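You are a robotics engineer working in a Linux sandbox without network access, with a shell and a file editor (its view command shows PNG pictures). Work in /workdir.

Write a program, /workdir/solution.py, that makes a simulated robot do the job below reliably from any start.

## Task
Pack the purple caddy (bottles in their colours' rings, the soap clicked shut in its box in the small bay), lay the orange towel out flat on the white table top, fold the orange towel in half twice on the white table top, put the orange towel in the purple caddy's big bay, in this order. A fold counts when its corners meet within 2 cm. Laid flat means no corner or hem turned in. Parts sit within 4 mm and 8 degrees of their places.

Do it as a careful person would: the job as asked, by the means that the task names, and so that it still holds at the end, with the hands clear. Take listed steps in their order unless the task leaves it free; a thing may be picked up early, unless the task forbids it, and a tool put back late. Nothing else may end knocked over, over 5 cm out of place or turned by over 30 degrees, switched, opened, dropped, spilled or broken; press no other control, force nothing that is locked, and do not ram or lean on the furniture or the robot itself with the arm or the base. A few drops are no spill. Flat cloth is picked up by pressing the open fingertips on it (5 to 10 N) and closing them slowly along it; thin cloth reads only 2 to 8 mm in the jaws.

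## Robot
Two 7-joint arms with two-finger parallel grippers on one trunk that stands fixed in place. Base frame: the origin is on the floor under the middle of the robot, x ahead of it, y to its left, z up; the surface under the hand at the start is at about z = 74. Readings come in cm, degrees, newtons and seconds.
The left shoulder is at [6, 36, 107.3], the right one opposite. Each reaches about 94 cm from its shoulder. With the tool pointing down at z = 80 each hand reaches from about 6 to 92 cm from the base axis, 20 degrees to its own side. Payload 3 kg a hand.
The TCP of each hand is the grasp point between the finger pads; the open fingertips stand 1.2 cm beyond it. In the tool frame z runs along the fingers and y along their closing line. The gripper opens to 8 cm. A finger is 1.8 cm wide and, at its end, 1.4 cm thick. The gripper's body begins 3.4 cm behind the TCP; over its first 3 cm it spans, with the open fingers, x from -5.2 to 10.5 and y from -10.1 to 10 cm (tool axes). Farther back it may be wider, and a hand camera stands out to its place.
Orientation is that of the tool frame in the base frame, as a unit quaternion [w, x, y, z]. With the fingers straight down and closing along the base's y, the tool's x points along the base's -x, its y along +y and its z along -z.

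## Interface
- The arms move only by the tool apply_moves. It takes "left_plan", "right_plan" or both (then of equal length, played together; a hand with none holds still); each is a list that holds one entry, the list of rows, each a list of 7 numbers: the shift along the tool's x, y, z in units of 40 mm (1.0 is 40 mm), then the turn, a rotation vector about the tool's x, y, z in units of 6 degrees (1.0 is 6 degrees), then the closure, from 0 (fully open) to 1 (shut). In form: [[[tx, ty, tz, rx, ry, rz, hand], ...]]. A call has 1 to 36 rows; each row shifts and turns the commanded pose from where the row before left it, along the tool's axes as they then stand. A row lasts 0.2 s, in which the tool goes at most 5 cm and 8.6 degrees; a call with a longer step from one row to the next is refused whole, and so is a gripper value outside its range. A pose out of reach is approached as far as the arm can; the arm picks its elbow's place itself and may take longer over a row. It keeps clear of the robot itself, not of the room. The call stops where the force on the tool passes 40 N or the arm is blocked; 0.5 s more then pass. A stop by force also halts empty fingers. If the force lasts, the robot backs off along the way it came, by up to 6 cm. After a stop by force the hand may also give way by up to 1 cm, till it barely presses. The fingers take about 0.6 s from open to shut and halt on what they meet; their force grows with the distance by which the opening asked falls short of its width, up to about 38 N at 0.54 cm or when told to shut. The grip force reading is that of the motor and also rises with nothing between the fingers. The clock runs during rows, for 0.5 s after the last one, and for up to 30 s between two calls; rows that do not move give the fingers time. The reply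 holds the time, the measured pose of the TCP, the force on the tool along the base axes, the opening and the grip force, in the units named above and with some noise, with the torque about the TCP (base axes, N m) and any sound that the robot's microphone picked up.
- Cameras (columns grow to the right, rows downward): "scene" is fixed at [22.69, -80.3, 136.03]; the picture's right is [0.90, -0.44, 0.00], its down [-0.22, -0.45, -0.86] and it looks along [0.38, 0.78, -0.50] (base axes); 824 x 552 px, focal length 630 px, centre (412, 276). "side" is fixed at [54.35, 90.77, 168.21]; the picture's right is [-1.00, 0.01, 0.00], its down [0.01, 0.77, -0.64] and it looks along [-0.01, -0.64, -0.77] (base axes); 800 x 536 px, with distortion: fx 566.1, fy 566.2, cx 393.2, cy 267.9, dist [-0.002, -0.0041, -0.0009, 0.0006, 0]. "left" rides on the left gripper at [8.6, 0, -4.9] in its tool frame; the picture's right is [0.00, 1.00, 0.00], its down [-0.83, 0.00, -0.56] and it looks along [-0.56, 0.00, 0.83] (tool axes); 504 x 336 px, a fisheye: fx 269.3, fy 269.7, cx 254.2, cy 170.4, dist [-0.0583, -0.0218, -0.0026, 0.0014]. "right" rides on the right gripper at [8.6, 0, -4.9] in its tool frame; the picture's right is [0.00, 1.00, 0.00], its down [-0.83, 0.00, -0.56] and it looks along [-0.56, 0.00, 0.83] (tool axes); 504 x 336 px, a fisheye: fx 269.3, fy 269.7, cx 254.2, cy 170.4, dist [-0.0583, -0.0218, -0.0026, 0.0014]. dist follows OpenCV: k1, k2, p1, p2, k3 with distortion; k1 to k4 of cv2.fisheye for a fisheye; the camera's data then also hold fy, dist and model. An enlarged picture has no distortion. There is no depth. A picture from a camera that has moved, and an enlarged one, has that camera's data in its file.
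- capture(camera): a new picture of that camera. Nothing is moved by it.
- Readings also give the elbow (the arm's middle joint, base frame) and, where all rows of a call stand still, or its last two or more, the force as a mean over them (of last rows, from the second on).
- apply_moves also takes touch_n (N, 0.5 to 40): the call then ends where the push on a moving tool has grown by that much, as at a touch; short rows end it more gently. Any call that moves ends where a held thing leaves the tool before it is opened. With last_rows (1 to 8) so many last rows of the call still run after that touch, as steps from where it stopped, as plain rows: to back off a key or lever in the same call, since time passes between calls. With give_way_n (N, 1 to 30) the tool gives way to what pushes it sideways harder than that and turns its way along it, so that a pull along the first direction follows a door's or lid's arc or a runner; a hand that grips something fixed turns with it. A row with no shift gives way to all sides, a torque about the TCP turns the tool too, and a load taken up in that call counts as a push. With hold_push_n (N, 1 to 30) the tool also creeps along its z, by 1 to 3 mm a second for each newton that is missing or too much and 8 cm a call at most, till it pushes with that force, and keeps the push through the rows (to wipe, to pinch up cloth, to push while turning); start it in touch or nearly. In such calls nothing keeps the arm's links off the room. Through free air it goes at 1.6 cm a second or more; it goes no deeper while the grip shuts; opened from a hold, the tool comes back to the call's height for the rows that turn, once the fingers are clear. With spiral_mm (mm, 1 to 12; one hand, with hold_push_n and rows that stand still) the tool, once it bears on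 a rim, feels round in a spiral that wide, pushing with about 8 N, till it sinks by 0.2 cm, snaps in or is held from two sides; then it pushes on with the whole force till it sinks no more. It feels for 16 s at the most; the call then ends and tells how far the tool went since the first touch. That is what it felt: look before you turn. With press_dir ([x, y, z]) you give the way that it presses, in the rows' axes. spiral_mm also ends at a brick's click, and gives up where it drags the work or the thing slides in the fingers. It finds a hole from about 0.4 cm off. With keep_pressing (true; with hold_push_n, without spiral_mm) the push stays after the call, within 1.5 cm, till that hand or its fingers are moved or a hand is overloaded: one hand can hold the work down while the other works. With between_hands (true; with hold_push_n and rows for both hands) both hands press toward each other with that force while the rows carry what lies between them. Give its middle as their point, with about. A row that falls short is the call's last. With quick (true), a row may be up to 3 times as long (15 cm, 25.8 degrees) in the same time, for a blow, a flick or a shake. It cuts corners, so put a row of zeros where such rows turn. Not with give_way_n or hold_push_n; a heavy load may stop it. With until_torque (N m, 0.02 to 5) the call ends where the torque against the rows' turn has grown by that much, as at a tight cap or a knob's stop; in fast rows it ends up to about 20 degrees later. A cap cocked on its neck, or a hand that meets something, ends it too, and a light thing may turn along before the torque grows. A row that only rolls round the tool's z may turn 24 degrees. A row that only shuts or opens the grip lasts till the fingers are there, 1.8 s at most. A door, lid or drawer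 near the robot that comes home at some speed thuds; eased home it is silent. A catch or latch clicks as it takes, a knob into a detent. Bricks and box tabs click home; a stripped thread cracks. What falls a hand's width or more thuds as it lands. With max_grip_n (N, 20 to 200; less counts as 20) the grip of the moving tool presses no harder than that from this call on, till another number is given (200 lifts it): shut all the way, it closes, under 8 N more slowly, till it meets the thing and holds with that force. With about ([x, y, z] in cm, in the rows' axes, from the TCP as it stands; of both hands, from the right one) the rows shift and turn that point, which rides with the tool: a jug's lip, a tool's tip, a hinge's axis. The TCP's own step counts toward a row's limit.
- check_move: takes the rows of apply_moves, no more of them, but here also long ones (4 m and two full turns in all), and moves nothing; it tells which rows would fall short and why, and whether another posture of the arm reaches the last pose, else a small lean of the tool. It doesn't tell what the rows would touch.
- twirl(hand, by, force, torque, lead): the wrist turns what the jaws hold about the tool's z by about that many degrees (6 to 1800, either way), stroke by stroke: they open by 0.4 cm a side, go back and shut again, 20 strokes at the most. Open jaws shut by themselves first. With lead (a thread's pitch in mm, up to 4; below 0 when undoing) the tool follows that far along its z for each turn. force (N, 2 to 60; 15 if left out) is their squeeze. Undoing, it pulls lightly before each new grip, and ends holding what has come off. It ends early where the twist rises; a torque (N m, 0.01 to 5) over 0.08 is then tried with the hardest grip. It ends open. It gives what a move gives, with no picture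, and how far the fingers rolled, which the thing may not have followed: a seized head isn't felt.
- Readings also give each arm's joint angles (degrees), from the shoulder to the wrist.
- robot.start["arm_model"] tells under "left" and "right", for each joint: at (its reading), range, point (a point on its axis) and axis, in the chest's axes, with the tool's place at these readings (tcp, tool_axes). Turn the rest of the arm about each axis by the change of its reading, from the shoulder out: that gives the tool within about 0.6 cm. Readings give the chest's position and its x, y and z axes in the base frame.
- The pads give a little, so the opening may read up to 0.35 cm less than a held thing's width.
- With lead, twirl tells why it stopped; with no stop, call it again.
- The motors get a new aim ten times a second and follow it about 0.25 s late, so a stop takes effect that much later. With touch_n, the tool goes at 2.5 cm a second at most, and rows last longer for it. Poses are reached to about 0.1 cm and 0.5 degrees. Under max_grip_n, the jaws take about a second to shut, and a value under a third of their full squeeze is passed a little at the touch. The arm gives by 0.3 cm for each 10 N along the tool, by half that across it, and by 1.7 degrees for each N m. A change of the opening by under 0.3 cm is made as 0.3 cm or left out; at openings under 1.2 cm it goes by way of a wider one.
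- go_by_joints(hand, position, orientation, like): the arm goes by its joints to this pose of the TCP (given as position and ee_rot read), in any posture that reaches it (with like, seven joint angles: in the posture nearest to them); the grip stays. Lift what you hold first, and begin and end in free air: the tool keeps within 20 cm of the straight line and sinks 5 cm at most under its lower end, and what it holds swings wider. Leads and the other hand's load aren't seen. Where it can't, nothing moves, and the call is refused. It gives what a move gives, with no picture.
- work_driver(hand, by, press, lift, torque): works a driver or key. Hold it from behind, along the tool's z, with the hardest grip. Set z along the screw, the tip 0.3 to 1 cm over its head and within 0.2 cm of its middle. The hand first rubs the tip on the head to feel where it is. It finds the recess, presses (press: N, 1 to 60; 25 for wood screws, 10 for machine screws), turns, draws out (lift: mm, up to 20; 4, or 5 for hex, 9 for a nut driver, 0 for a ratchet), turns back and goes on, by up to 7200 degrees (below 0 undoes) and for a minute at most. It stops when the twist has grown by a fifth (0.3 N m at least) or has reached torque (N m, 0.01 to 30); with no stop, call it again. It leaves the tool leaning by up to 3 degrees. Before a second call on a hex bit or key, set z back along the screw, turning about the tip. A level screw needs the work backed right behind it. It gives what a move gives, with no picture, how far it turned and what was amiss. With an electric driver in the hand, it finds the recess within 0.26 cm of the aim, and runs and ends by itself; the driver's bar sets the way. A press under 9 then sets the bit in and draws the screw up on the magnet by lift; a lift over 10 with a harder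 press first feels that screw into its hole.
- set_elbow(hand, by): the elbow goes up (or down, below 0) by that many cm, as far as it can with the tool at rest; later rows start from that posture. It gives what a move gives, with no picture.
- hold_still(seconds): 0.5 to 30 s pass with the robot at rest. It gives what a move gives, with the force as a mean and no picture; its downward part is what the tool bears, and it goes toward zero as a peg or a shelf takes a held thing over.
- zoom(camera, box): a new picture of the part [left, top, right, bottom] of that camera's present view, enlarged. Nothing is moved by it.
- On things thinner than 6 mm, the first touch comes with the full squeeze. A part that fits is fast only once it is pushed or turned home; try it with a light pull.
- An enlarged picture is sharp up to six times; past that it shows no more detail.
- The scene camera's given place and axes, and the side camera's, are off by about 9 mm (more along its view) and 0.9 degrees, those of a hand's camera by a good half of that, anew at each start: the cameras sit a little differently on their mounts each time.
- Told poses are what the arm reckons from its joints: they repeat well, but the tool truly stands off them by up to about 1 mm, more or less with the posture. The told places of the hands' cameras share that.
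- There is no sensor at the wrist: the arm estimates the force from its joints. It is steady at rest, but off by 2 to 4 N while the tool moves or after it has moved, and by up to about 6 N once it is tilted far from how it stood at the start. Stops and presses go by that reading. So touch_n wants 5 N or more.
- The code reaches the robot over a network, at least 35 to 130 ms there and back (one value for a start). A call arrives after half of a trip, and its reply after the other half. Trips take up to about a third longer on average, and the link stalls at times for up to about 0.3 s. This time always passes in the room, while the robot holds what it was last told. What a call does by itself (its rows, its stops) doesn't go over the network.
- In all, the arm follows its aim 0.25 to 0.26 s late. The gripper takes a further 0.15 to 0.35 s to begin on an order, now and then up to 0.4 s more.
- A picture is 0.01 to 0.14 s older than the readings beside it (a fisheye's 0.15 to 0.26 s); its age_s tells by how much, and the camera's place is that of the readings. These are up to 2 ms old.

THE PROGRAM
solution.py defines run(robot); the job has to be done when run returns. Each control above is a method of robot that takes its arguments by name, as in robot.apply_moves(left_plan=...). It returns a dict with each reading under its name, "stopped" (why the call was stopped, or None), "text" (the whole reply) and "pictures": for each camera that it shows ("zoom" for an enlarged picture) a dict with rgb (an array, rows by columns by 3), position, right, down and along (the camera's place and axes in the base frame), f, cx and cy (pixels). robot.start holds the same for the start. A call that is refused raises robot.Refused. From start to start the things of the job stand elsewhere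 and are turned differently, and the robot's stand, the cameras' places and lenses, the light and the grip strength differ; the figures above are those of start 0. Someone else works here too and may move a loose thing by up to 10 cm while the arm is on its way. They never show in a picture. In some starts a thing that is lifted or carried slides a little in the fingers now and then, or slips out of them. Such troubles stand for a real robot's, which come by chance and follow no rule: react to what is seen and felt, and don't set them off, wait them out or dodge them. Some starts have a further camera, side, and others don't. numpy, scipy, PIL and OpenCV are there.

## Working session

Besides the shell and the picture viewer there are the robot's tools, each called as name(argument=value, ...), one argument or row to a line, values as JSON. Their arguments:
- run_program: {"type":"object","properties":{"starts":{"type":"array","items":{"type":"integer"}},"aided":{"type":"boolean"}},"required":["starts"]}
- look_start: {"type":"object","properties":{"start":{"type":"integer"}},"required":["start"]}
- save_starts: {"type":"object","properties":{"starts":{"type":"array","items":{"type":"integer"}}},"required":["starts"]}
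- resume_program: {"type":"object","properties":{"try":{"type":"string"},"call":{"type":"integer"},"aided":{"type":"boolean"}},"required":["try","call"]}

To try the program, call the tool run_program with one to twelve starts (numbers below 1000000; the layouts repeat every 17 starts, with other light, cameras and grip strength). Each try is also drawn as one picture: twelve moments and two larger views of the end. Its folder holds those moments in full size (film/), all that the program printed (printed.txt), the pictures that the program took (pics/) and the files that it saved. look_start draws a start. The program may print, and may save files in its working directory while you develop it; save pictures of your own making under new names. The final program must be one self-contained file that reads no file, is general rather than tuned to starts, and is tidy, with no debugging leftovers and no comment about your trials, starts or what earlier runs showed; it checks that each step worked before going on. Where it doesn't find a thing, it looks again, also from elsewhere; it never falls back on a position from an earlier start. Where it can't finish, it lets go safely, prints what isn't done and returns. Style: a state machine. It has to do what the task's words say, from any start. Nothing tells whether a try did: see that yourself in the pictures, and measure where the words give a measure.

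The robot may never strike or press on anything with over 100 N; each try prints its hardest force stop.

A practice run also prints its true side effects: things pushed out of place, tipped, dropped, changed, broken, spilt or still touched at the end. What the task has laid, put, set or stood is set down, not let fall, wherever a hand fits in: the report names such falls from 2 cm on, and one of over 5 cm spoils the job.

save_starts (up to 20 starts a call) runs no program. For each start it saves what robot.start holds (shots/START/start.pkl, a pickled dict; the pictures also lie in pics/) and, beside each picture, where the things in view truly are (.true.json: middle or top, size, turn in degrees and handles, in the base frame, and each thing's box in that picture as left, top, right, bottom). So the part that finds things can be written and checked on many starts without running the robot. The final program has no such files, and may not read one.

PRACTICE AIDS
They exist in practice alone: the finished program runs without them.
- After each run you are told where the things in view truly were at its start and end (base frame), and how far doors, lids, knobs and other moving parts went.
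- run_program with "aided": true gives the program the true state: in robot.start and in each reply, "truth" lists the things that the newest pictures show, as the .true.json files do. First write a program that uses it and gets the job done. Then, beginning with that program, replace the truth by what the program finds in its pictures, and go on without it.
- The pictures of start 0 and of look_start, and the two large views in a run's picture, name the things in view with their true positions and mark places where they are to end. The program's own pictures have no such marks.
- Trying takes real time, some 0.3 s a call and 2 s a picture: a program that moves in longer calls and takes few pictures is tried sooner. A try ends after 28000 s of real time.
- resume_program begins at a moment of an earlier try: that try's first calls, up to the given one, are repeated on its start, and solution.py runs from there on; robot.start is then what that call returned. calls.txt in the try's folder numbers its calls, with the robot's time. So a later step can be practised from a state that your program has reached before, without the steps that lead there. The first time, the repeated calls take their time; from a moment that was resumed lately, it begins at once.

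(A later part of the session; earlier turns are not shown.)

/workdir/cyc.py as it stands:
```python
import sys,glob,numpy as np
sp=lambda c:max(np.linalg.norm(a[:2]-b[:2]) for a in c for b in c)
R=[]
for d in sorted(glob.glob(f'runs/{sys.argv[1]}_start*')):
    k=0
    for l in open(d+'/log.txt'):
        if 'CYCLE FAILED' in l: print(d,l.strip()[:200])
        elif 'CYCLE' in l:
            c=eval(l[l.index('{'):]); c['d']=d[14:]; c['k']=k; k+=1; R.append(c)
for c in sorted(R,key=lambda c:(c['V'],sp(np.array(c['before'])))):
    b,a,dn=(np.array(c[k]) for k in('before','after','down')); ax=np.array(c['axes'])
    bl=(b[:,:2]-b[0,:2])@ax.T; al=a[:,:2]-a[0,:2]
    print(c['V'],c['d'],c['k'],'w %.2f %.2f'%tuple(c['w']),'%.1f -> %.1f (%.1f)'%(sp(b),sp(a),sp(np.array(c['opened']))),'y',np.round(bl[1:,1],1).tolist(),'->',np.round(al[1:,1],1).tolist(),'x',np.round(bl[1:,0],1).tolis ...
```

```bash
cd /workdir; cat dev/core.py
```

```text
"""Pack the caddy, then spread, fold and stow the towel.

Lengths are in cm and angles in degrees, in the robot's base frame.
"""
from dataclasses import dataclass, field, replace
from enum import Enum, auto

import cv2
import numpy as np
from scipy import ndimage
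from scipy.optimize import least_squares
from scipy.spatial.transform import Rotation

HANDS = ("left", "right")
SIDE = {"left": 1.0, "right": -1.0}
OTHER = {"left": "right", "right": "left"}
SHOULDER = {h: np.array([6.0, 36.0 * SIDE[h], 107.3]) for h in HANDS}
TABLE_Z = 74.0
TIP = 1.2                    # the fingertips stand this far beyond the TCP
FINGER = 1.4                 # and are this thick
FULL_OPENING = 8.0
UP = np.array([0.0, 0.0, 1.0])
FINGERS_DOWN = np.diag([-1.0, 1.0, -1.0])


class Setback(Exception):
    """A step did not work; the state machine looks again and goes on from there."""


# ---------------------------------------------------------------- geometry

def unit(v):
    v = np.asarray(v, float)
    return v / max(np.linalg.norm(v), 1e-9)


def norm(v):
    return float(np.linalg.norm(v))


def heading(v):
    return float(np.degrees(np.arctan2(v[1], v[0])))


def direction(angle):
    return np.array([np.cos(np.radians(angle)), np.sin(np.radians(angle))])


def wrap(angle, period=360.0):
    return (angle + period / 2) % period - period / 2


def at(xy, z):
    return np.array([xy[0], xy[1], z], float)


def turn(rotvec):
    return Rotation.from_rotvec(np.asarray(rotvec, float), degrees=True).as_matrix()


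def turn_z(angle):
    return turn([0.0, 0.0, angle])


@dataclass(frozen=True)
class Pose:
    """A tool pose: place, turn about the vertical, and the way the fingertips lean."""
    p: np.ndarray
    yaw: float = 0.0
    lean: np.ndarray = field(default_factory=lambda: np.zeros(2))

    @property
    def R(self):
        return turn([self.lean[1], -self.lean[0], 0.0]) @ turn_z(self.yaw) @ FINGERS_DOWN

    @staticmethod
    def of(p, R):
        z = R[:, 2]
        lean = unit(z[:2]) * np.degrees(np.arctan2(norm(z[:2]), -z[2]))
        level = turn([lean[1], -lean[0], 0.0]).T @ R
        return Pose(np.array(p, float), heading(-level[:, 0]), lean)

    def moved(self, shift):
        return replace(self, p=self.p + shift)

    def raised(self, height):
        return self.moved(UP * height)

    def at_height(self, z):
        return replace(self, p=at(self.p, z))

    def spun(self, angle):
        return Pose(self.p, self.yaw + angle, turn_z(angle)[:2, :2] @ self.lean)

    def toward(self, other, s):
        return Pose(self.p + s * (other.p - self.p), self.yaw + s * (other.yaw - self.yaw),
                    self.lean + s * (other.lean - self.lean))


def wrist_roll(hand, pose):
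    """The tool's turn, counted from the middle of the last joint's range."""
    middle = heading(pose.p - 20.7 * pose.R[:, 2] - SHOULDER[hand]) - 45.0 * SIDE[hand]
    return wrap(pose.yaw - middle), middle


def unwound(hand, pose):
    roll, middle = wrist_roll(hand, pose)
    return replace(pose, yaw=middle + roll)


def reach_margin(hand, pose):
    """How easily the arm takes this pose, in cm; below zero it does not."""
    z = pose.R[:, 2]
    back = SHOULDER[hand] - (pose.p - 20.7 * z)
    along = back @ z
    span = np.hypot(norm(back - along * z) - 8.8, along)
    across_trunk = -SIDE[hand] * heading(-back)
    return min(70.5 - span, (span - 14.0) / 3.0, (68.0 - across_trunk) / 2.0, (160.0 - abs(wrist_roll(hand, pose)[0])) / 3.0)


def leaned_out(hand, p, yaw, least=2.0):
    """A pose at p for carrying cloth: fingers down, or leaned away from the shoulder to get there."""
    away = unit((np.asarray(p) - SHOULDER[hand])[:2])
    poses = [Pose(np.array(p, float), yaw, away * angle) for angle in range(0, 50, 5)]
    return next((q for q in poses if reach_margin(hand, q) >= least), poses[-1])


# ------------------------------------------------------------------- robot

class Arm:
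    """The joints of one arm, after the model that the robot gives of itself."""

    def __init__(self, hand, model, chest):
        self.hand, self.rest, self.limits = hand, np.array(model["at"]), np.array(model["range"])
        self.axes = np.array([unit(axis) for axis in model["axis"]])
        self.points = np.array(model["point"] + [model["tcp"]]) + chest
        self.tool = Rotation.from_matrix(np.array(model["tool_axes"]).T).as_matrix()

    def forward(self, joints):
        """The tool's place and axes, and their rates with the joints."""
        R, axes, points = np.eye(3), [], [self.points[0]]
        turns = turn(self.axes * (joints - self.rest)[:, None])
        for axis, step, link in zip(self.axes, turns, np.diff(self.points, axis=0)):
            axes.append(R @ axis)
            R = R @ step
            points.append(points[-1] + R @ link)
        rates = np.cross(axes, points[-1] - np.array(points[:-1]))
        return points[-1], R @ self.tool, np.hstack([rates / 30.0, axes]).T

    def posture(self, pose):
        """Joint angles for this pose with the elbow up and the arm as little twisted as can be."""
        pose, side = unwound(self.hand, pose), SIDE[self.hand]
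        azimuth = heading(pose.p - 20.7 * pose.R[:, 2] - SHOULDER[self.hand])
        joints = np.array([-side * azimuth, 20.0, 0.0, 110.0, 0.0, 50.0, side * (pose.yaw - azimuth)])
        twist = np.diag([0.0, 0.0, 0.01, 0.0, 0.01, 0.0, 0.0])
        for _ in range(25):
            p, R, rates = self.forward(joints)
            error = np.r_[(pose.p - p) / 30.0, Rotation.from_matrix(pose.R @ R.T).as_rotvec()]
            change = np.linalg.lstsq(np.vstack([rates, twist, 0.02 * np.eye(7)]),
                                     np.r_[error, -twist @ np.radians(joints), np.zeros(7)], rcond=None)[0]
            joints = joints + np.degrees(change) * min(1.0, 0.4 / max(abs(change).max(), 1e-9))
        return joints


class Rig:
    """The two arms, driven by poses instead of rows."""

    def __init__(self, robot):
        self.robot = robot
        self.state = dict(robot.start)
        self.opening = {h: FULL_OPENING if self.width(h) > 1.5 else 0.0 for h in HANDS}
        self.aim = {h: self.pose(h) for h in HANDS}
        self.sounds = ""
        self.mounts = {h: np.zeros(6) for h in HANDS}
        self.arms = {h: Arm(h, robot.start["arm_model"][h], robot.start["chest position"]) for h in HANDS}

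    def pose(self, hand):
        w, x, y, z = self.state[hand + "_ee_rot"]
        R = Rotation.from_quat([x, y, z, w]).as_matrix()
        return unwound(hand, Pose.of(self.state[hand + "_position"], R))

    def width(self, hand):
        return self.state[hand + "_gripper_width"]

    def joints(self, hand):
        return np.array(self.state[hand + "_joint angles"])

    def force(self, hand):
        return np.array(self.state[hand + "_force"])

    def heard_click(self):
        return "snap" in self.sounds or "click" in self.sounds

    def note(self, reply):
        self.state.update(reply)
        self.sounds += " ".join(line for line in reply["text"].lower().splitlines() if line.startswith("heard"))
        return reply

    def row(self, hand, a, b):
        Ra = a.R
        spin = Rotation.from_matrix(Ra.T @ b.R).as_rotvec(degrees=True)
        closure = max(0.0, 1.0 - self.opening[hand] / FULL_OPENING)
        return [float(v) for v in (*(Ra.T @ (b.p - a.p) / 4.0), *(spin / 6.0), closure)]

    def play(self, plans, **options):
        """Runs the rows; returns why they stopped early, or None."""
        for first in range(0, len(next(iter(plans.values()))), 36):
            rows = {h + "_plan": [plan[first:first + 36]] for h, plan in plans.items()}
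            reply = self.note(self.robot.apply_moves(**rows, **options))
            if reply["stopped"]:
                return reply["stopped"]
        return None

    def move(self, paths, step=4.5, **options):
        """Leads each hand through its poses, all hands in step."""
        paths = {h: [unwound(h, q) for q in (path if isinstance(path, list) else [path])]
                 for h, path in paths.items()}
        now = {h: self.aim[h] for h in paths}
        plans = {h: [] for h in paths}
        for k in range(len(next(iter(paths.values())))):
            count = max(max(norm(path[k].p - now[h].p) / step,
                            np.hypot(path[k].yaw - now[h].yaw, norm(path[k].lean - now[h].lean)) / 8.0)
                        for h, path in paths.items())
            count = max(1, int(np.ceil(count)))
            for h, path in paths.items():
                line = [now[h].toward(path[k], i / count) for i in range(count + 1)]
                plans[h] += [self.row(h, a, b) for a, b in zip(line, line[1:])]
                now[h] = path[k]
        stopped = self.play(plans, **options)
        for h in paths:
            reached = self.pose(h)
            arrived = not stopped and norm(reached.p - now[h].p) < 0.6
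            self.aim[h] = now[h] if arrived and "hold_push_n" not in options else reached
        return stopped

    def go(self, paths, step=4.5, **options):
        """A move through free air that has to arrive."""
        goals = {h: path[-1] if isinstance(path, list) else path for h, path in paths.items()}
        for attempt in (paths, goals):
            stopped = self.move(attempt, step, **options)
            if stopped or all(norm(self.pose(h).p - goal.p) < 1.0 for h, goal in goals.items()):
                break
        for h, goal in goals.items():
            if stopped or norm(self.pose(h).p - goal.p) > 1.5:
                raise Setback(f"the {h} hand did not get to {np.round(goal.p, 1)}: {stopped}")

    def untwist(self, hand, tolerance=20.0):
        """Brings the arm, which winds up on its ways, back to its plain posture. Only in free air."""
        pose = self.aim[hand]
        plain = self.arms[hand].posture(pose)
        if abs(plain - self.joints(hand)).max() > tolerance:
            x, y, z, w = Rotation.from_matrix(pose.R).as_quat()
            try:
                self.note(self.robot.go_by_joints(hand=hand, position=pose.p.tolist(),
                                                  orientation=[w, x, y, z], like=plain.tolist()))
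            except self.robot.Refused as refusal:
                print(f"the {hand} arm keeps its posture: {refusal}")

    def settle(self, hand, goal):
        """Takes out what is left between the tool and its goal."""
        for _ in range(2):
            error = goal.p - self.pose(hand).p
            if norm(error) < 0.04:
                break
            self.move({hand: replace(goal, p=self.aim[hand].p + error)})

    def grip(self, openings, rows=1, **options):
        """Drives the jaws to these openings, spread over so many rows."""
        plans = {}
        for h, opening in openings.items():
            steps = np.linspace(self.opening[h] if opening < self.opening[h] else self.width(h),
                                opening, rows + 1)[1:].clip(0.0, FULL_OPENING)
            plans[h] = [[0.0] * 6 + [float(1.0 - w / FULL_OPENING)] for w in steps]
            self.opening[h] = opening
        self.play(plans, **options)

    def glide(self, hand, poses, openings):
        """Leads the hand through these poses, a row for each, while the jaws take these openings."""
        plan = []
        for pose, opening in zip(poses, openings):
            self.opening[hand] = opening
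            plan.append(self.row(hand, self.aim[hand], pose))
            self.aim[hand] = unwound(hand, pose)
        if self.play({hand: plan}):
            self.aim[hand] = self.pose(hand)

    def wait(self, seconds):
        self.note(self.robot.hold_still(seconds=seconds))

    def look(self, hand):
        """A picture from this hand's camera, taken once the arm has come to rest."""
        self.wait(0.5)
        picture = self.note(self.robot.capture(camera=hand))["pictures"][hand]
        return View(picture, self.mounts[hand], self.width(hand))
```

```bash
cd /workdir; cat dev/x_stub.py; python3 cyc.py 127 | cut -c1-230; for s in 100 106 108 109 110 111 112 113 114 115 116; do echo == $s; grep -A40 'STATE STOW' runs/126_start$s/log.txt | grep -E 'pinched|over the bay|NOW|TRUE stowed' | sed -E 's/J\[[^]]*\]//' | cut -c1-200; done
```

```text
def _spread_of(c): return max(norm((a - b)[:2]) for a in c for b in c)
def stub_cycle(job, V):
    rig, fingers, hand = job.rig, job.fingers, 'right'
    cloth = fingers.overview(CLOTH_Z + 1.0); sheet = cloth.sheet()
    c = corners_of(rig, 'right'); left, ahead = sheet.left, sheet.ahead
    axes = np.array([ahead, left])
    order = np.argsort(c[:, 2]); o = c[order]
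    if _spread_of(c) > 5 or abs(ahead[1]) > 0.45: return False
    fingers.travel({"left": fingers.aside("left")})
    D, across = V; W = D + 0.8
    loc = o[:, :2] @ axes.T
    end = np.array([np.median(loc[:, 0]) + across, loc[:, 1].min() - 0.8]) @ axes
    rig.opening[hand] = W
    fingers.travel({hand: Pose(at(end + W / 2 * left, HOVER_Z), heading(ahead))})
    fingers.scoop(hand, end, left, 1.15, 1.15, W)
    w1 = rig.width(hand)
    g = rig.aim[hand].p; hang = 23.0 - D
    peeled = Pose(g + at(hang * left, hang + 4), heading(ahead))
    fingers.carry([{hand: pose} for pose in (peeled, peeled.at_height(104.0))], 2.5)
    way = np.array([0.0, -1.0]); goal = Pose(np.array([fingers.site[0] + 6.0, fingers.site[1] - 14.0, 77.1]), 0.0)
    path = [goal.moved(at(-a * way, b)) for a, b in ((hang + 2.7, hang + 10), (hang + 2.7, hang + 4.2), (hang + 0.7, hang + 2.7), (1.5, 3.0), (0.0, 0.0))]
    fingers.carry([{hand: path[0]}], 2.5)
    rig.wait(1.0)
    fingers.carry([{hand: pose} for pose in path[1:-1]], 1.5)
    rig.move({hand: path[-1]}, 0.4)
    w2 = rig.width(hand)
    down = corners_of(rig)[order] - rig.pose(hand).p
    spread = np.linspace(0.0, W - rig.width(hand), 11)[1:]
    rig.glide(hand, [rig.aim[hand].moved(at(way, 0) * more / 2) for more in spread], rig.width(hand) + spread)
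    fingers.holding = []
    rig.go({hand: rig.aim[hand].raised(7.0)}, 2.0)
    c1 = corners_of(rig)[order]
    if c1[:, 2].max() > 77.0 or c1[3, 1] - c1[:, 1].min() > 1.8:
        job.folding.brush(hand, np.array([goal.p[0] - across + 1.8, c1[:, 1].min()]), way)
    fingers.lift_off([hand])
    c2 = corners_of(rig)[order]
    log('CYCLE', repr(dict(V=V, w=[w1, w2], before=_r(o), down=_r(down), opened=_r(c1), after=_r(c2), axes=_r(axes))))
    return True

def _stow(self):
    variants = [(6.2, 4.0), (5.2, 4.0), (4.3, 4.0), (6.2, 2.5), (5.2, 2.5)]
    k0 = int(abs(self.rig.state['time_s']) * 10) % len(variants)
    for k in range(10):
        if _time.time() - _T0 > 2500: break
        try:
            if not stub_cycle(self, variants[(k0 + 2 * k) % len(variants)]): break
        except Setback as e:
            log('CYCLE FAILED', e); break
    return State.END
Job.stow = _stow
runs/127_start117 [1841] CYCLE FAILED the jaws read only 0.46 cm round the towel's end
(4.3, 4.0) 125 0 w 0.74 0.66 0.8 -> 15.6 (15.6) y [-0.1, 0.0, 0.7] -> [-15.6, -14.4, -13.9] x [-0.3, -0.7, -0.3] -> [1.1, 0.1, 0.2] dz [-1.9, 0.0, 1.1, 1.1]
(4.3, 4.0) 112 0 w 0.87 0.73 1.1 -> 18.1 (18.1) y [0.1, 0.3, 1.0] -> [-18.1, -17.9, -17.4] x [-0.3, -0.2, 0.4] -> [0.2, 0.2, 0.5] dz [-0.8, 0.4, 1.0, 0.9]
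(4.3, 4.0) 126 0 w 0.94 0.76 1.5 -> 17.0 (17.0) y [-0.6, 0.2, 0.7] -> [-16.7, -16.2, -16.2] x [-0.9, -1.1, -1.3] -> [3.2, 2.9, 2.8] dz [-3.0, 0.1, 0.6, 1.3]
(4.3, 4.0) 121 1 w 0.96 0.76 1.7 -> 1.7 (1.7) y [0.7, 1.3, 1.7] -> [0.0, 1.1, 1.7] x [-0.1, -0.1, 0.1] -> [-0.2, -0.2, -0.1] dz [-2.8, 0.3, 0.3, 1.2]
(4.3, 4.0) 118 1 w 1.06 0.73 2.3 -> 13.1 (13.1) y [0.7, 1.2, 2.1] -> [-13.1, -13.0, -11.9] x [-0.2, 0.1, 0.9] -> [-0.1, 1.0, 1.0] dz [-2.2, 0.3, 0.7, 0.9]
(4.3, 4.0) 121 6 w 1.20 1.04 2.4 -> 3.0 (3.0) y [0.0, -1.0, -1.2] -> [-0.5, -0.5, -0.3] x [0.4, 2.2, 1.9] -> [1.2, 3.0, 3.0] dz [-0.5, 1.7, 2.0, 2.8]
(5.2, 2.5) 111 0 w 1.43 1.19 1.1 -> 3.3 (2.7) y [-0.3, -0.2, 0.5] -> [-2.8, -2.4, -1.3] x [-0.7, -0.5, -0.0] -> [1.6, 2.2, 1.5] dz [-1.1, -0.4, 2.5, 2.6]
(5.2, 2.5) 117 0 w 1.01 0.90 1.3 -> 1.5 (1.6) y [-0.4, 0.2, 0.7] -> [-1.2, -0.3, 0.3] x [-0.7, -1.3, -0.3] -> [-0.2, -0.8, -0.2] dz [-1.4, -1.0, 2.3, 2.5]
(5.2, 2.5) 123 0 w 1.15 0.94 1.3 -> 2.1 (1.7) y [-0.1, 0.2, 1.1] -> [-1.0, -0.6, 0.3] x [0.1, -0.2, 0.7] -> [1.9, 1.5, 1.9] dz [-0.8, -0.6, 2.6, 2.2]
(5.2, 2.5) 121 2 w 1.12 0.96 1.7 -> 1.7 (1.7) y [0.0, 1.1, 1.7] -> [1.2, 1.5, 1.7] x [-0.2, -0.2, -0.0] -> [-0.5, 0.2, 0.3] dz [-1.4, -0.9, 1.7, 1.9]
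(5.2, 2.5) 107 0 w 1.12 0.94 2.2 -> 1.8 (2.2) y [0.1, 0.3, 2.0] -> [-0.4, -0.4, 1.3] x [-1.0, -0.3, 0.0] -> [-0.7, 0.3, 0.0] dz [-1.2, -0.5, 2.3, 1.0]
(5.2, 2.5) 121 7 w 1.28 1.08 3.0 -> 4.7 (4.7) y [-1.3, -0.8, -1.1] -> [1.6, 1.0, 2.0] x [2.8, 1.0, 2.8] -> [4.2, 1.8, 4.3] dz [0.3, 2.4, 2.2, 3.0]
(5.2, 4.0) 122 0 w 1.27 1.08 1.3 -> 2.6 (2.6) y [0.0, 0.4, 1.2] -> [-0.8, 0.6, 1.8] x [-0.3, -0.7, -0.6] -> [0.2, 0.0, -0.1] dz [-0.3, -0.2, 2.9, 2.7]
(5.2, 4.0) 117 1 w 0.99 0.87 1.5 -> 2.4 (2.4) y [-1.2, -0.2, 0.3] -> [-1.6, -0.2, 0.8] x [-0.3, -0.8, -0.2] -> [0.9, 0.4, 1.1] dz [-0.3, -0.7, 2.4, 2.7]
(5.2, 4.0) 120 0 w 1.31 1.08 1.6 -> 2.4 (2.8) y [-0.2, 0.7, 1.4] -> [2.2, -0.2, 0.3] x [-0.1, -0.2, -0.3] -> [0.2, 0.5, 0.1] dz [-1.1, -0.5, 2.3, 2.3]
(5.2, 4.0) 121 3 w 1.12 1.00 1.7 -> 1.3 (1.3) y [1.3, 1.5, 1.6] -> [-0.1, -0.6, -0.6] x [-0.3, 0.4, 0.6] -> [0.1, 1.2, 1.2] dz [0.3, 1.0, 2.1, 2.2]
(5.2, 4.0) 107 1 w 1.33 1.17 1.8 -> 4.5 (5.6) y [-0.4, -0.4, 1.3] -> [2.8, 2.5, 1.9] x [-0.7, 0.3, 0.1] -> [0.7, 3.7, 3.8] dz [0.6, 1.2, 3.6, 1.8]
(5.2, 4.0) 123 1 w 1.01 0.92 2.1 -> 2.2 (2.3) y [-1.3, -0.8, 0.0] -> [-0.1, 0.4, 1.6] x [1.7, 1.4, 1.9] -> [1.0, 1.0, 1.5] dz [-0.4, 0.0, 2.2, 2.6]
(5.2, 4.0) 111 1 w 1.30 0.92 3.3 -> 2.7 (2.7) y [-3.0, -2.7, -1.5] -> [-2.3, -1.4, 0.4] x [1.2, 1.9, 1.3] -> [1.5, 2.0, 1.7] dz [-1.6, -1.6, 1.4, 1.8]
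(5.2, 4.0) 121 8 w 1.28 1.16 4.7 -> 5.1 (5.1) y [0.5, 0.4, 0.8] -> [2.2, 2.5, 3.1] x [2.0, 4.4, 4.6] -> [1.7, 4.2, 4.1] dz [0.7, 2.4, 2.5, 2.7]
(6.2, 2.5) 121 4 w 1.44 1.24 1.3 -> 2.6 (2.0) y [-0.1, -0.7, -0.7] -> [-0.5, -1.2, -1.2] x [0.1, 1.2, 1.2] -> [1.3, 2.3, 1.9] dz [0.8, 2.1, 2.9, 3.3]
(6.2, 2.5) 123 2 w 1.52 1.22 2.2 -> 4.1 (4.1) y [-0.2, 0.3, 1.5] -> [-1.1, 0.8, 2.8] x [1.0, 1.0, 1.6] -> [3.9, 4.0, 3.0] dz [-1.4, -0.3, 2.8, 2.5]
(6.2, 2.5) 117 2 w 1.12 1.06 2.4 -> 2.9 (2.9) y [-1.7, -0.2, 0.7] -> [-1.6, 0.6, 1.3] x [0.8, 0.4, 1.2] -> [2.2, 1.9, 2.5] dz [-0.2, -0.9, 2.0, 2.0]
(6.2, 2.5) 120 1 w 1.27 1.20 2.4 -> 3.1 (2.4) y [2.2, -0.3, 0.3] -> [2.5, -0.6, -0.6] x [0.5, 0.5, 0.1] -> [0.4, 0.9, 0.6] dz [0.3, -0.2, 3.0, 3.3]
(6.2, 2.5) 122 1 w 1.40 0.99 2.6 -> 20.2 (20.2) y [-0.8, 0.6, 1.8] -> [-19.1, -17.6, -16.7] x [0.1, 0.1, 0.1] -> [6.7, 5.5, 5.2] dz [-2.2, -0.8, 1.8, 1.7]
(6.2, 2.5) 111 2 w 1.27 1.19 2.7 -> 2.7 (2.7) y [-2.4, -1.5, 0.3] -> [-1.0, -0.4, 1.7] x [1.4, 1.9, 1.7] -> [1.2, 2.1, 1.2] dz [-0.6, -1.1, 2.8, 1.7]
(6.2, 2.5) 107 2 w 1.14 1.01 4.5 -> 5.0 (5.0) y [2.7, 2.2, 1.6] -> [3.8, 3.7, 1.7] x [1.0, 3.9, 4.0] -> [0.8, 3.4, 3.8] dz [-0.8, 0.2, 0.1, 2.2]
(6.2, 4.0) 121 0 w 1.60 1.40 1.2 -> 1.7 (1.7) y [-0.1, 0.2, 1.0] -> [0.7, 1.3, 1.7] x [-0.1, -0.4, -0.5] -> [-0.2, -0.3, -0.2] dz [-1.5, -0.1, 1.8, 2.6]
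(6.2, 4.0) 119 0 w 0.87 0.84 1.5 -> 17.7 (17.7) y [-1.4, -0.8, -0.5] -> [-17.6, -17.3, -17.0] x [0.4, -0.6, 0.4] -> [-1.4, -2.2, -1.6] dz [-2.3, -0.6, 3.6, 3.2]
(6.2, 4.0) 118 0 w 1.54 1.26 1.5 -> 2.3 (2.3) y [0.1, 0.7, 1.4] -> [0.7, 1.2, 2.2] x [-0.3, 0.0, 0.4] -> [-0.3, -0.1, 0.5] dz [-1.6, -0.3, 2.9, 3.2]
(6.2, 4.0) 121 5 w 1.68 1.44 2.6 -> 2.4 (2.1) y [-0.6, -1.4, -1.4] -> [0.1, -0.7, -0.9] x [1.2, 2.1, 1.7] -> [0.4, 2.3, 2.0] dz [-0.6, 2.5, 3.2, 3.7]
(6.2, 4.0) 111 3 w 1.00 0.92 2.7 -> 16.6 (16.6) y [-1.1, -0.6, 1.6] -> [-16.4, -16.1, -13.9] x [1.1, 2.1, 1.3] -> [-2.6, -1.3, -2.5] dz [-2.5, -0.6, 3.2, 2.0]
(6.2, 4.0) 117 3 w 1.26 1.11 2.9 -> 4.0 (4.0) y [1.9, 2.2, 2.8] -> [1.9, 2.5, 3.3] x [-1.9, 0.1, 0.8] -> [-2.9, 0.2, 0.9] dz [-0.4, 0.5, 1.8, 2.3]
(6.2, 4.0) 120 2 w 1.38 1.24 3.1 -> 5.3 (1.8) y [2.4, -0.7, -0.7] -> [-2.5, -4.6, -4.5] x [0.8, 0.8, 0.5] -> [1.9, 2.6, 2.4] dz [-1.0, 0.1, 3.0, 3.7]
(6.2, 4.0) 123 3 w 1.22 1.15 4.1 -> 5.7 (5.7) y [-1.5, 0.4, 2.5] -> [-1.9, 0.8, 3.3] x [3.8, 4.1, 3.3] -> [5.4, 5.1, 4.3] dz [1.6, 1.2, 2.2, 1.1]
== 100
[1445]    NOW before [[44.0, -13.6, 76.4], [44.1, -15.8, 75.5], [43.4, -16.2, 74.9], [43.6, -16.0, 74.3]] 77.6
[1455] pinched 1189.6 r [47.53, -10.86, 76.09] F[-0.6, -2.6, 11.7] w1.54  heard: snap None
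[1479] over the bay 1201.8 r [38.16, -42.01, 105.47] F[-0.7, 0.6, 0.2] w1.34  heard: snap None
[1497]    NOW down [[55.6, -45.2, 80.3], [58.0, -44.7, 78.2], [58.0, -45.2, 77.4], [58.0, -45.5, 76.2]] 80.3
[1510]    TRUE stowed [[60.3, -45.5, 78.1], [62.1, -44.7, 75.9], [61.8, -46.0, 75.3], [63.6, -44.7, 74.8]] 0.27 78.2
== 106
[1058]    NOW before [[44.4, -16.0, 76.4], [43.8, -16.7, 75.9], [43.5, -17.1, 74.9], [43.9, -16.6, 74.3]] 77.2
[1072] pinched 854.8 r [47.92, -10.93, 76.03] F[-3.3, 1.9, 9.3] w1.4  heard: snap None
[1099] over the bay 866.6 r [47.88, -42.01, 105.52] F[-3.8, 0.2, -2.1] w1.18  heard: snap None
[1120]    NOW down [[67.4, -45.3, 81.4], [68.0, -45.2, 77.7], [67.7, -45.3, 77.0], [68.1, -44.6, 75.3]] 81.4
[1134]    TRUE stowed [[71.6, -45.4, 77.0], [71.4, -45.6, 75.4], [70.9, -46.3, 75.0], [70.3, -45.9, 74.8]] 0.25 78.1
== 108
[1478]    NOW before [[50.3, -5.4, 75.7], [50.2, -4.1, 76.6], [50.2, -6.4, 74.3], [49.9, -6.2, 75.1]] 78.1
[1489] pinched 1227.6 r [54.25, -0.53, 76.1] F[1.7, -1.0, 12.2] w1.36  heard: snap None
[1516] over the bay 1239.5 r [58.17, -31.74, 105.45] F[-1.1, 1.0, 2.1] w1.12  heard: snap None
[1535]    NOW down [[77.6, -34.8, 80.8], [74.8, -34.9, 81.1], [78.7, -33.7, 76.6], [78.3, -35.1, 76.9]] 81.1
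[1547]    TRUE stowed [[82.4, -34.6, 76.8], [82.1, -35.1, 77.8], [79.3, -34.4, 75.9], [81.8, -35.2, 74.8]] 0.25 78.4
== 109
[1752]    NOW before [[43.9, -1.6, 75.4], [43.9, -0.4, 76.6], [44.8, -1.6, 74.3], [44.1, -1.8, 74.8]] 78.0
[1769] pinched 1211.3 r [48.55, 4.31, 76.03] F[1.0, -4.5, 8.2] w1.25  heard: snap None
[1797] over the bay 1223.3 r [52.89, -27.02, 105.5] F[0.3, -1.4, 0.8] w1.12  heard: snap None
[1817]    NOW down [[73.2, -30.8, 77.8], [72.6, -31.6, 81.2], [73.1, -29.4, 76.2], [73.0, -30.2, 77.3]] 81.9
[1836]    TRUE stowed [[77.4, -30.8, 75.7], [76.5, -31.8, 76.9], [76.4, -28.5, 74.8], [77.2, -29.6, 75.6]] 0.26 79.2
== 110
[1870]    NOW before [[44.6, -11.8, 75.4], [44.5, -11.1, 76.1], [45.3, -11.8, 74.3], [45.0, -12.0, 74.9]] 78.0
[1884] pinched 1330.8 r [49.09, -6.18, 76.01] F[-1.9, 0.1, 7.7] w1.32  heard: snap None
[1915] over the bay 1342.7 r [52.76, -37.04, 105.44] F[-0.7, 1.6, -1.1] w1.2  heard: snap None
[1935]    NOW down [[72.7, -40.7, 79.0], [71.8, -40.9, 81.4], [72.5, -40.1, 76.3], [72.8, -40.4, 77.8]] 81.4
[1951]    TRUE stowed [[77.2, -40.9, 75.9], [76.8, -41.1, 76.5], [76.9, -40.6, 74.8], [77.8, -40.5, 75.4]] 0.26 77.8
== 111
[ 712]    NOW before [[43.4, -1.7, 75.4], [43.4, -0.9, 76.5], [43.7, -1.9, 74.3], [43.6, -1.9, 74.9]] 77.8
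[ 723] pinched 680.5 r [47.61, 3.99, 75.96] F[-0.8, -2.3, 8.3] w1.24  heard: snap None
[ 759] over the bay 692.4 r [48.17, -27.0, 105.42] F[0.8, 0.6, -0.4] w1.12  heard: snap None
[ 782]    NOW down [[67.7, -30.6, 78.2], [67.4, -31.0, 81.3], [68.8, -28.9, 76.4], [68.0, -30.3, 77.2]] 81.5
[ 807]    TRUE stowed [[70.8, -30.5, 76.0], [71.3, -31.2, 77.7], [69.4, -28.9, 76.3], [69.3, -30.3, 76.4]] 0.25 79.0
== 112
[ 733]    NOW before [[43.0, -26.8, 75.4], [43.2, -25.6, 76.6], [43.8, -26.6, 74.3], [43.8, -26.6, 74.9]] 78.1
[ 745] pinched 698.9 r [47.45, -20.72, 76.02] F[-0.5, 1.4, 10.4] w1.29  heard: snap None
[ 784] over the bay 711.1 r [37.62, -52.04, 105.44] F[2.2, 0.4, 0.3] w1.12  heard: snap None
[ 811]    NOW down [[57.0, -55.9, 78.9], [55.8, -55.9, 81.9], [56.4, -54.4, 77.4], [57.2, -54.9, 77.7]] 81.9
[ 840]    TRUE stowed [[61.5, -56.4, 75.2], [60.9, -56.6, 76.7], [58.5, -54.7, 75.0], [61.5, -55.5, 74.8]] 0.25 78.6
== 113
[1302]    NOW before [[43.3, -11.5, 75.4], [43.2, -10.6, 76.6], [43.8, -11.8, 74.3], [43.8, -11.9, 74.9]] 77.8
[1312] pinched 1034.9 r [47.66, -6.12, 76.02] F[-0.4, -4.7, 5.4] w1.44  heard: snap None
[1338] over the bay 1046.9 r [42.79, -37.03, 105.43] F[-0.1, -0.7, -2.2] w1.29  heard: snap None
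[1357]    NOW down [[62.5, -40.7, 79.3], [61.4, -40.7, 81.5], [62.6, -40.5, 76.0], [62.7, -40.1, 77.9]] 81.5
[1369]    TRUE stowed [[67.1, -40.4, 75.7], [66.8, -40.8, 76.6], [66.1, -40.3, 74.8], [67.3, -39.9, 75.2]] 0.26 78.7
== 114
[ 759]    NOW before [[44.8, -11.6, 75.5], [44.7, -11.0, 76.7], [45.2, -11.6, 74.3], [45.0, -11.9, 74.9]] 77.7
[ 774] pinched 720.2 r [49.02, -5.94, 76.0] F[0.1, -0.5, 7.8] w1.38  heard: snap None
[ 810] over the bay 732.8 r [52.82, -37.09, 105.51] F[1.5, 0.5, -0.6] w1.25  heard: snap None
[ 832]    NOW down [[72.6, -40.3, 79.3], [71.2, -40.6, 81.7], [73.0, -40.2, 75.7], [72.6, -40.5, 77.9]] 81.7
[ 849]    TRUE stowed [[77.1, -40.6, 75.9], [76.8, -41.2, 76.9], [76.6, -40.4, 74.8], [77.8, -40.3, 75.3]] 0.27 78.0
== 115
[ 818]    NOW before [[43.7, -17.2, 74.3], [43.5, -16.9, 75.0], [43.6, -16.6, 75.7], [44.6, -16.1, 76.1]] 78.1
[ 844] pinched 748.4 r [47.51, -10.76, 76.02] F[-3.3, -2.1, 7.2] w1.46  heard: snap None
[ 877] over the bay 760.1 r [47.83, -42.22, 105.5] F[0.5, 1.4, -3.0] w1.27  heard: snap None
[ 902]    NOW down [[67.7, -45.8, 76.3], [67.8, -45.7, 77.7], [67.4, -45.1, 79.3], [66.5, -45.1, 81.2]] 81.2
[ 923]    TRUE stowed [[71.3, -45.7, 74.8], [72.4, -45.8, 75.1], [72.1, -45.5, 75.9], [72.1, -45.1, 76.4]] 0.26 77.8
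== 116
[ 891]    NOW before [[43.5, -5.9, 75.5], [43.8, -4.7, 76.5], [43.8, -6.3, 74.3], [43.5, -6.2, 74.9]] 77.6
[ 908] pinched 856.3 r [47.74, -0.45, 76.02] F[-1.4, -2.5, 8.6] w1.38  heard: snap None
[ 944] over the bay 868.4 r [42.85, -32.08, 105.47] F[-1.2, 0.1, -0.6] w1.27  heard: snap None
[ 972]    NOW down [[62.5, -35.5, 79.0], [58.4, -34.7, 80.8], [62.7, -35.7, 76.0], [62.6, -35.7, 77.8]] 80.9
[ 989]    TRUE stowed [[66.7, -36.1, 75.4], [66.7, -35.4, 76.5], [65.5, -36.1, 74.8], [66.3, -36.0, 75.0]] 0.25 78.2
```

```bash
cd /workdir; cat dev/x_level.py dev/x_setup.py sw.sh; for r in 113 114 115 116 117 118 119 120 121 122 123 124 125; do for d in runs/${r}_start*; do echo "== $d"; grep -E 'VARIANT|RESULT|variant' $d/log.txt | cut -c1-260 | head -14; done; done 2>/dev/null | head -150
```

```text
def level_cycle(job, V):
    rig, fingers, hand = job.rig, job.fingers, 'right'
    cloth = fingers.overview(CLOTH_Z + 1.0); sheet = cloth.sheet()
    c = corners_of(rig, 'right'); o = c[np.argsort(c[:, 2])]
    log('CYCLE', V, 'rel', o[1:, :2] - o[0, :2], 'spread', max(norm((a - b)[:2]) for a in c for b in c))
    fingers.travel({"left": fingers.aside("left")})
    left, ahead = sheet.left, sheet.ahead
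    W, z = V.get('W', 8.0), V.get('z', 75.75)
    if V['end'] == 'closed':
        end, inward = sheet.near('left') + V.get('across', 6.9) * ahead, -left
    else:
        end, inward = o[3, :2] + V.get('across', 6.5) * ahead, left
    inner = end + (V.get('overlap', 1.5) + W) * inward
    def pose(w, inner=inner, inward=inward, z=z, yaw=heading(ahead)):
        return Pose(at(inner - w / 2 * inward, z), yaw)
    rig.opening[hand] = W
    fingers.travel({hand: pose(W).at_height(HOVER_Z)})
    if 'rise' in V:
        fingers.scoop(hand, o[0, :2] + V.get('across', 6.5) * ahead - V.get('out', 0.5) * left, left, V['rise'], (0.9, 2.5), V['sink'])
        V['overlap'] = -0.5
    else:
        level(job, V, pose, W, hand)
    rest(job, V, hand, W, z, inward, ahead)


def level(job, V, pose, W, hand):
    rig, fingers = job.rig, job.fingers
    rig.go({hand: pose(W).raised(3.5)}); rig.go({hand: pose(W)}, 0.3); rig.wait(0.5)
    st(rig, 'pressed', [hand])
    ws = np.linspace(W, 1.5, V.get('rows', 17))[1:]
    fingers.holding.append(hand)
    rig.glide(hand, [pose(w) for w in ws], ws)
    st(rig, 'glided', [hand])
    rig.grip({hand: 0.0})
    st(rig, 'pinched', [hand])


def rest(job, V, hand, W, z, inward, ahead):
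    rig, fingers = job.rig, job.fingers
    peek(rig, rig.aim[hand].p, 'scooped')
    g = rig.aim[hand].p
    hang = 23.0 - V.get('overlap', 1.5) - W
    peeled = Pose(g + at((hang - 1) * inward, hang + 3), heading(ahead))
    fingers.carry([{hand: pose} for pose in (peeled, peeled.at_height(100.0))], 2.5)
    rig.wait(1.0)
    st(rig, 'hanging', [hand])
    peek(rig, rig.aim[hand].p - UP * 9, 'hanging', 20)
    sign = 1.0 if V['end'] == 'closed' else -1.0
    if V.get('bay'):
        caddy = job.world.caddy; way = direction(wrap(caddy.yaw, 180.0)); z += 0.5
        goal = Pose(at(caddy.place(BIG_BAY)[:2] + 3.0 * way, z), heading(way) - 90.0 * sign)
    else:
        way = np.array([0.0, sign]); goal = Pose(np.array([52.0, fingers.site[1] - 11.0 + sign * 3.0, z]), 0.0)
    path = [goal.moved(at(-a * way, b)) for a, b in ((hang + 3, hang + 9), (hang + 3, hang + 3), (hang - 1, hang + 0.5), (1.0, 2.5), (0.0, 0.0))]
    fingers.carry([{hand: path[0]}], 2.5)
    rig.wait(1.5)
    fingers.carry([{hand: pose} for pose in path[1:-1]], 1.5)
    rig.move({hand: path[-1].raised(V.get('up', 0.3))}, 0.3)
    st(rig, 'down', [hand])
    peek(rig, rig.aim[hand].p - at(3 * way, 0), 'down', 20)
    spread = np.linspace(0.0, W - rig.width(hand), 15)[1:]
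    rig.glide(hand, [rig.aim[hand].moved(at(way, 0) * more / 2) for more in spread], rig.width(hand) + spread)
    st(rig, 'opened', [hand])
    fingers.holding = []
    fingers.lift_off([hand])
    peek(rig, rig.aim[hand].p * [1, 1, 0] + [0, 0, 76] - at(5 * way, 0), 'released', 20)


def run(robot):
    V = variant()
    job = setup(robot, V.get('world', '041_start10'))
    job.fingers.holding = []; job.rig.opening.update(left=8.0, right=8.0)
    for k, W in enumerate(V['cycles']):
        level_cycle(job, W)
    job.fingers.overview()
    c = corners_of(job.rig, 'right'); o = c[np.argsort(c[:, 2])]
    log('FINAL rel', o[1:, :2] - o[0, :2], 'spread', max(norm((a - b)[:2]) for a in c for b in c))

def setup(robot, folder):
    job = Job(robot); rig, world = job.rig, job.world
    rig.mounts, world.low, world.high, p, yaw, world.rings = _pickle.load(open(f'/workdir/runs/{folder}/world.pkl', 'rb'))
    world.caddy = CADDY.standing(p, yaw); world.loose = {}; world.towel = []
    job.surveyed = job.clicked = job.packed = True
    job.fingers.holding = [h for h in HANDS if rig.opening[h] == 0.0]
    return job

import json as _json
def corners_of(rig, cam='scene'):
    return np.array(truth(rig, cam)['orange towel']['own_corners'])
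_Z = [0]
def peek(rig, p, tag, size=16.0):
    v = View(rig.robot.start['pictures']['scene'] if 'scene' in rig.robot.start['pictures'] else rig.robot.capture(camera='scene')['pictures']['scene'])
    px, _ = v.project(np.array(p)); r = size * v.focal[0] / norm(v.p - p)
    z = rig.robot.zoom(camera='scene', box=[int(px[0] - r), int(px[1] - r * .7), int(px[0] + r), int(px[1] + r * .7)])
    _Z[0] += 1
    cv2.imwrite('z%02d.png' % _Z[0], z['pictures']['zoom']['rgb'][..., ::-1])
    t = [t for t in z['truth'] if t['name'] == 'orange towel'][0]['own_corners']
    log(tag, rig.pose('left').p, t)

def variant():
    todo = _json.load(open('/workdir/variants.json'))
    _json.dump(todo[1:], open('/workdir/variants.json', 'w'))
    log('VARIANT', todo[0])
    return todo[0]

#!/bin/bash
for r in "$@"; do for d in runs/${r}_start*; do echo "== $d"; grep -E "^.{7}(VARIANT|pressed \[|pinched|   NOW|over the|in the bay|   TRUE stowed|   short|turned|SETBACK)" $d/log.txt | cut -c8- | sed -E 's/ J\[.*//' | cut -c1-200; done; done
== runs/113_start*
== runs/114_start*
== runs/115_start*
== runs/116_start10
[   0] VARIANT {'folds': 2}
== runs/117_start10
== runs/118_start100
== runs/118_start101
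== runs/118_start102
== runs/118_start104
== runs/118_start105
== runs/118_start210
== runs/118_start94
== runs/118_start95
== runs/118_start96
== runs/118_start97
== runs/118_start98
== runs/118_start99
== runs/119_start10
[   0] VARIANT {'cycles': [{'path': [[21, 28], [21, 21], [16, 18], [1.5, 3], [0, 0]]}, {'bay': True, 'path': [[21, 28], [21, 21], [16, 18], [1.5, 3], [0, 0]]}]}
== runs/120_start10
[   0] VARIANT {'cycles': [{'out': 0.0, 'path': [[21, 28], [21, 21], [16, 18], [1.5, 3], [0, 0]]}, {'out': 0.0, 'bay': True, 'path': [[21, 28], [21, 21], [16, 18], [1.5, 3], [0, 0]]}]}
== runs/121_start10
[   0] VARIANT {'probe': True, 'cycles': [{'out': 0.5, 'rise': 0.8, 'path': [[21, 28], [21, 21], [16, 18], [1.5, 3], [0, 0]]}]}
== runs/122_start10
[   0] VARIANT {'cycles': [{'end': 'open'}, {'end': 'open'}]}
== runs/123_start10
[   0] VARIANT {'cycles': [{'end': 'closed', 'z': 75.9, 'overlap': 1.2}, {'end': 'closed', 'z': 75.9, 'overlap': 1.2}]}
== runs/124_start10
[   0] VARIANT {'cycles': [{'end': 'closed', 'z': 75.9, 'overlap': 1.2, 'across': 3.8}]}
== runs/125_start10
[   2] VARIANT {'cycles': [{'end': 'open', 'z': 76.6, 'rise': 1.15, 'sink': 0.3, 'across': 4.5}, {'end': 'open', 'z': 76.6, 'rise': 1.15, 'sink': 0.3, 'across': 4.5}]}
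```

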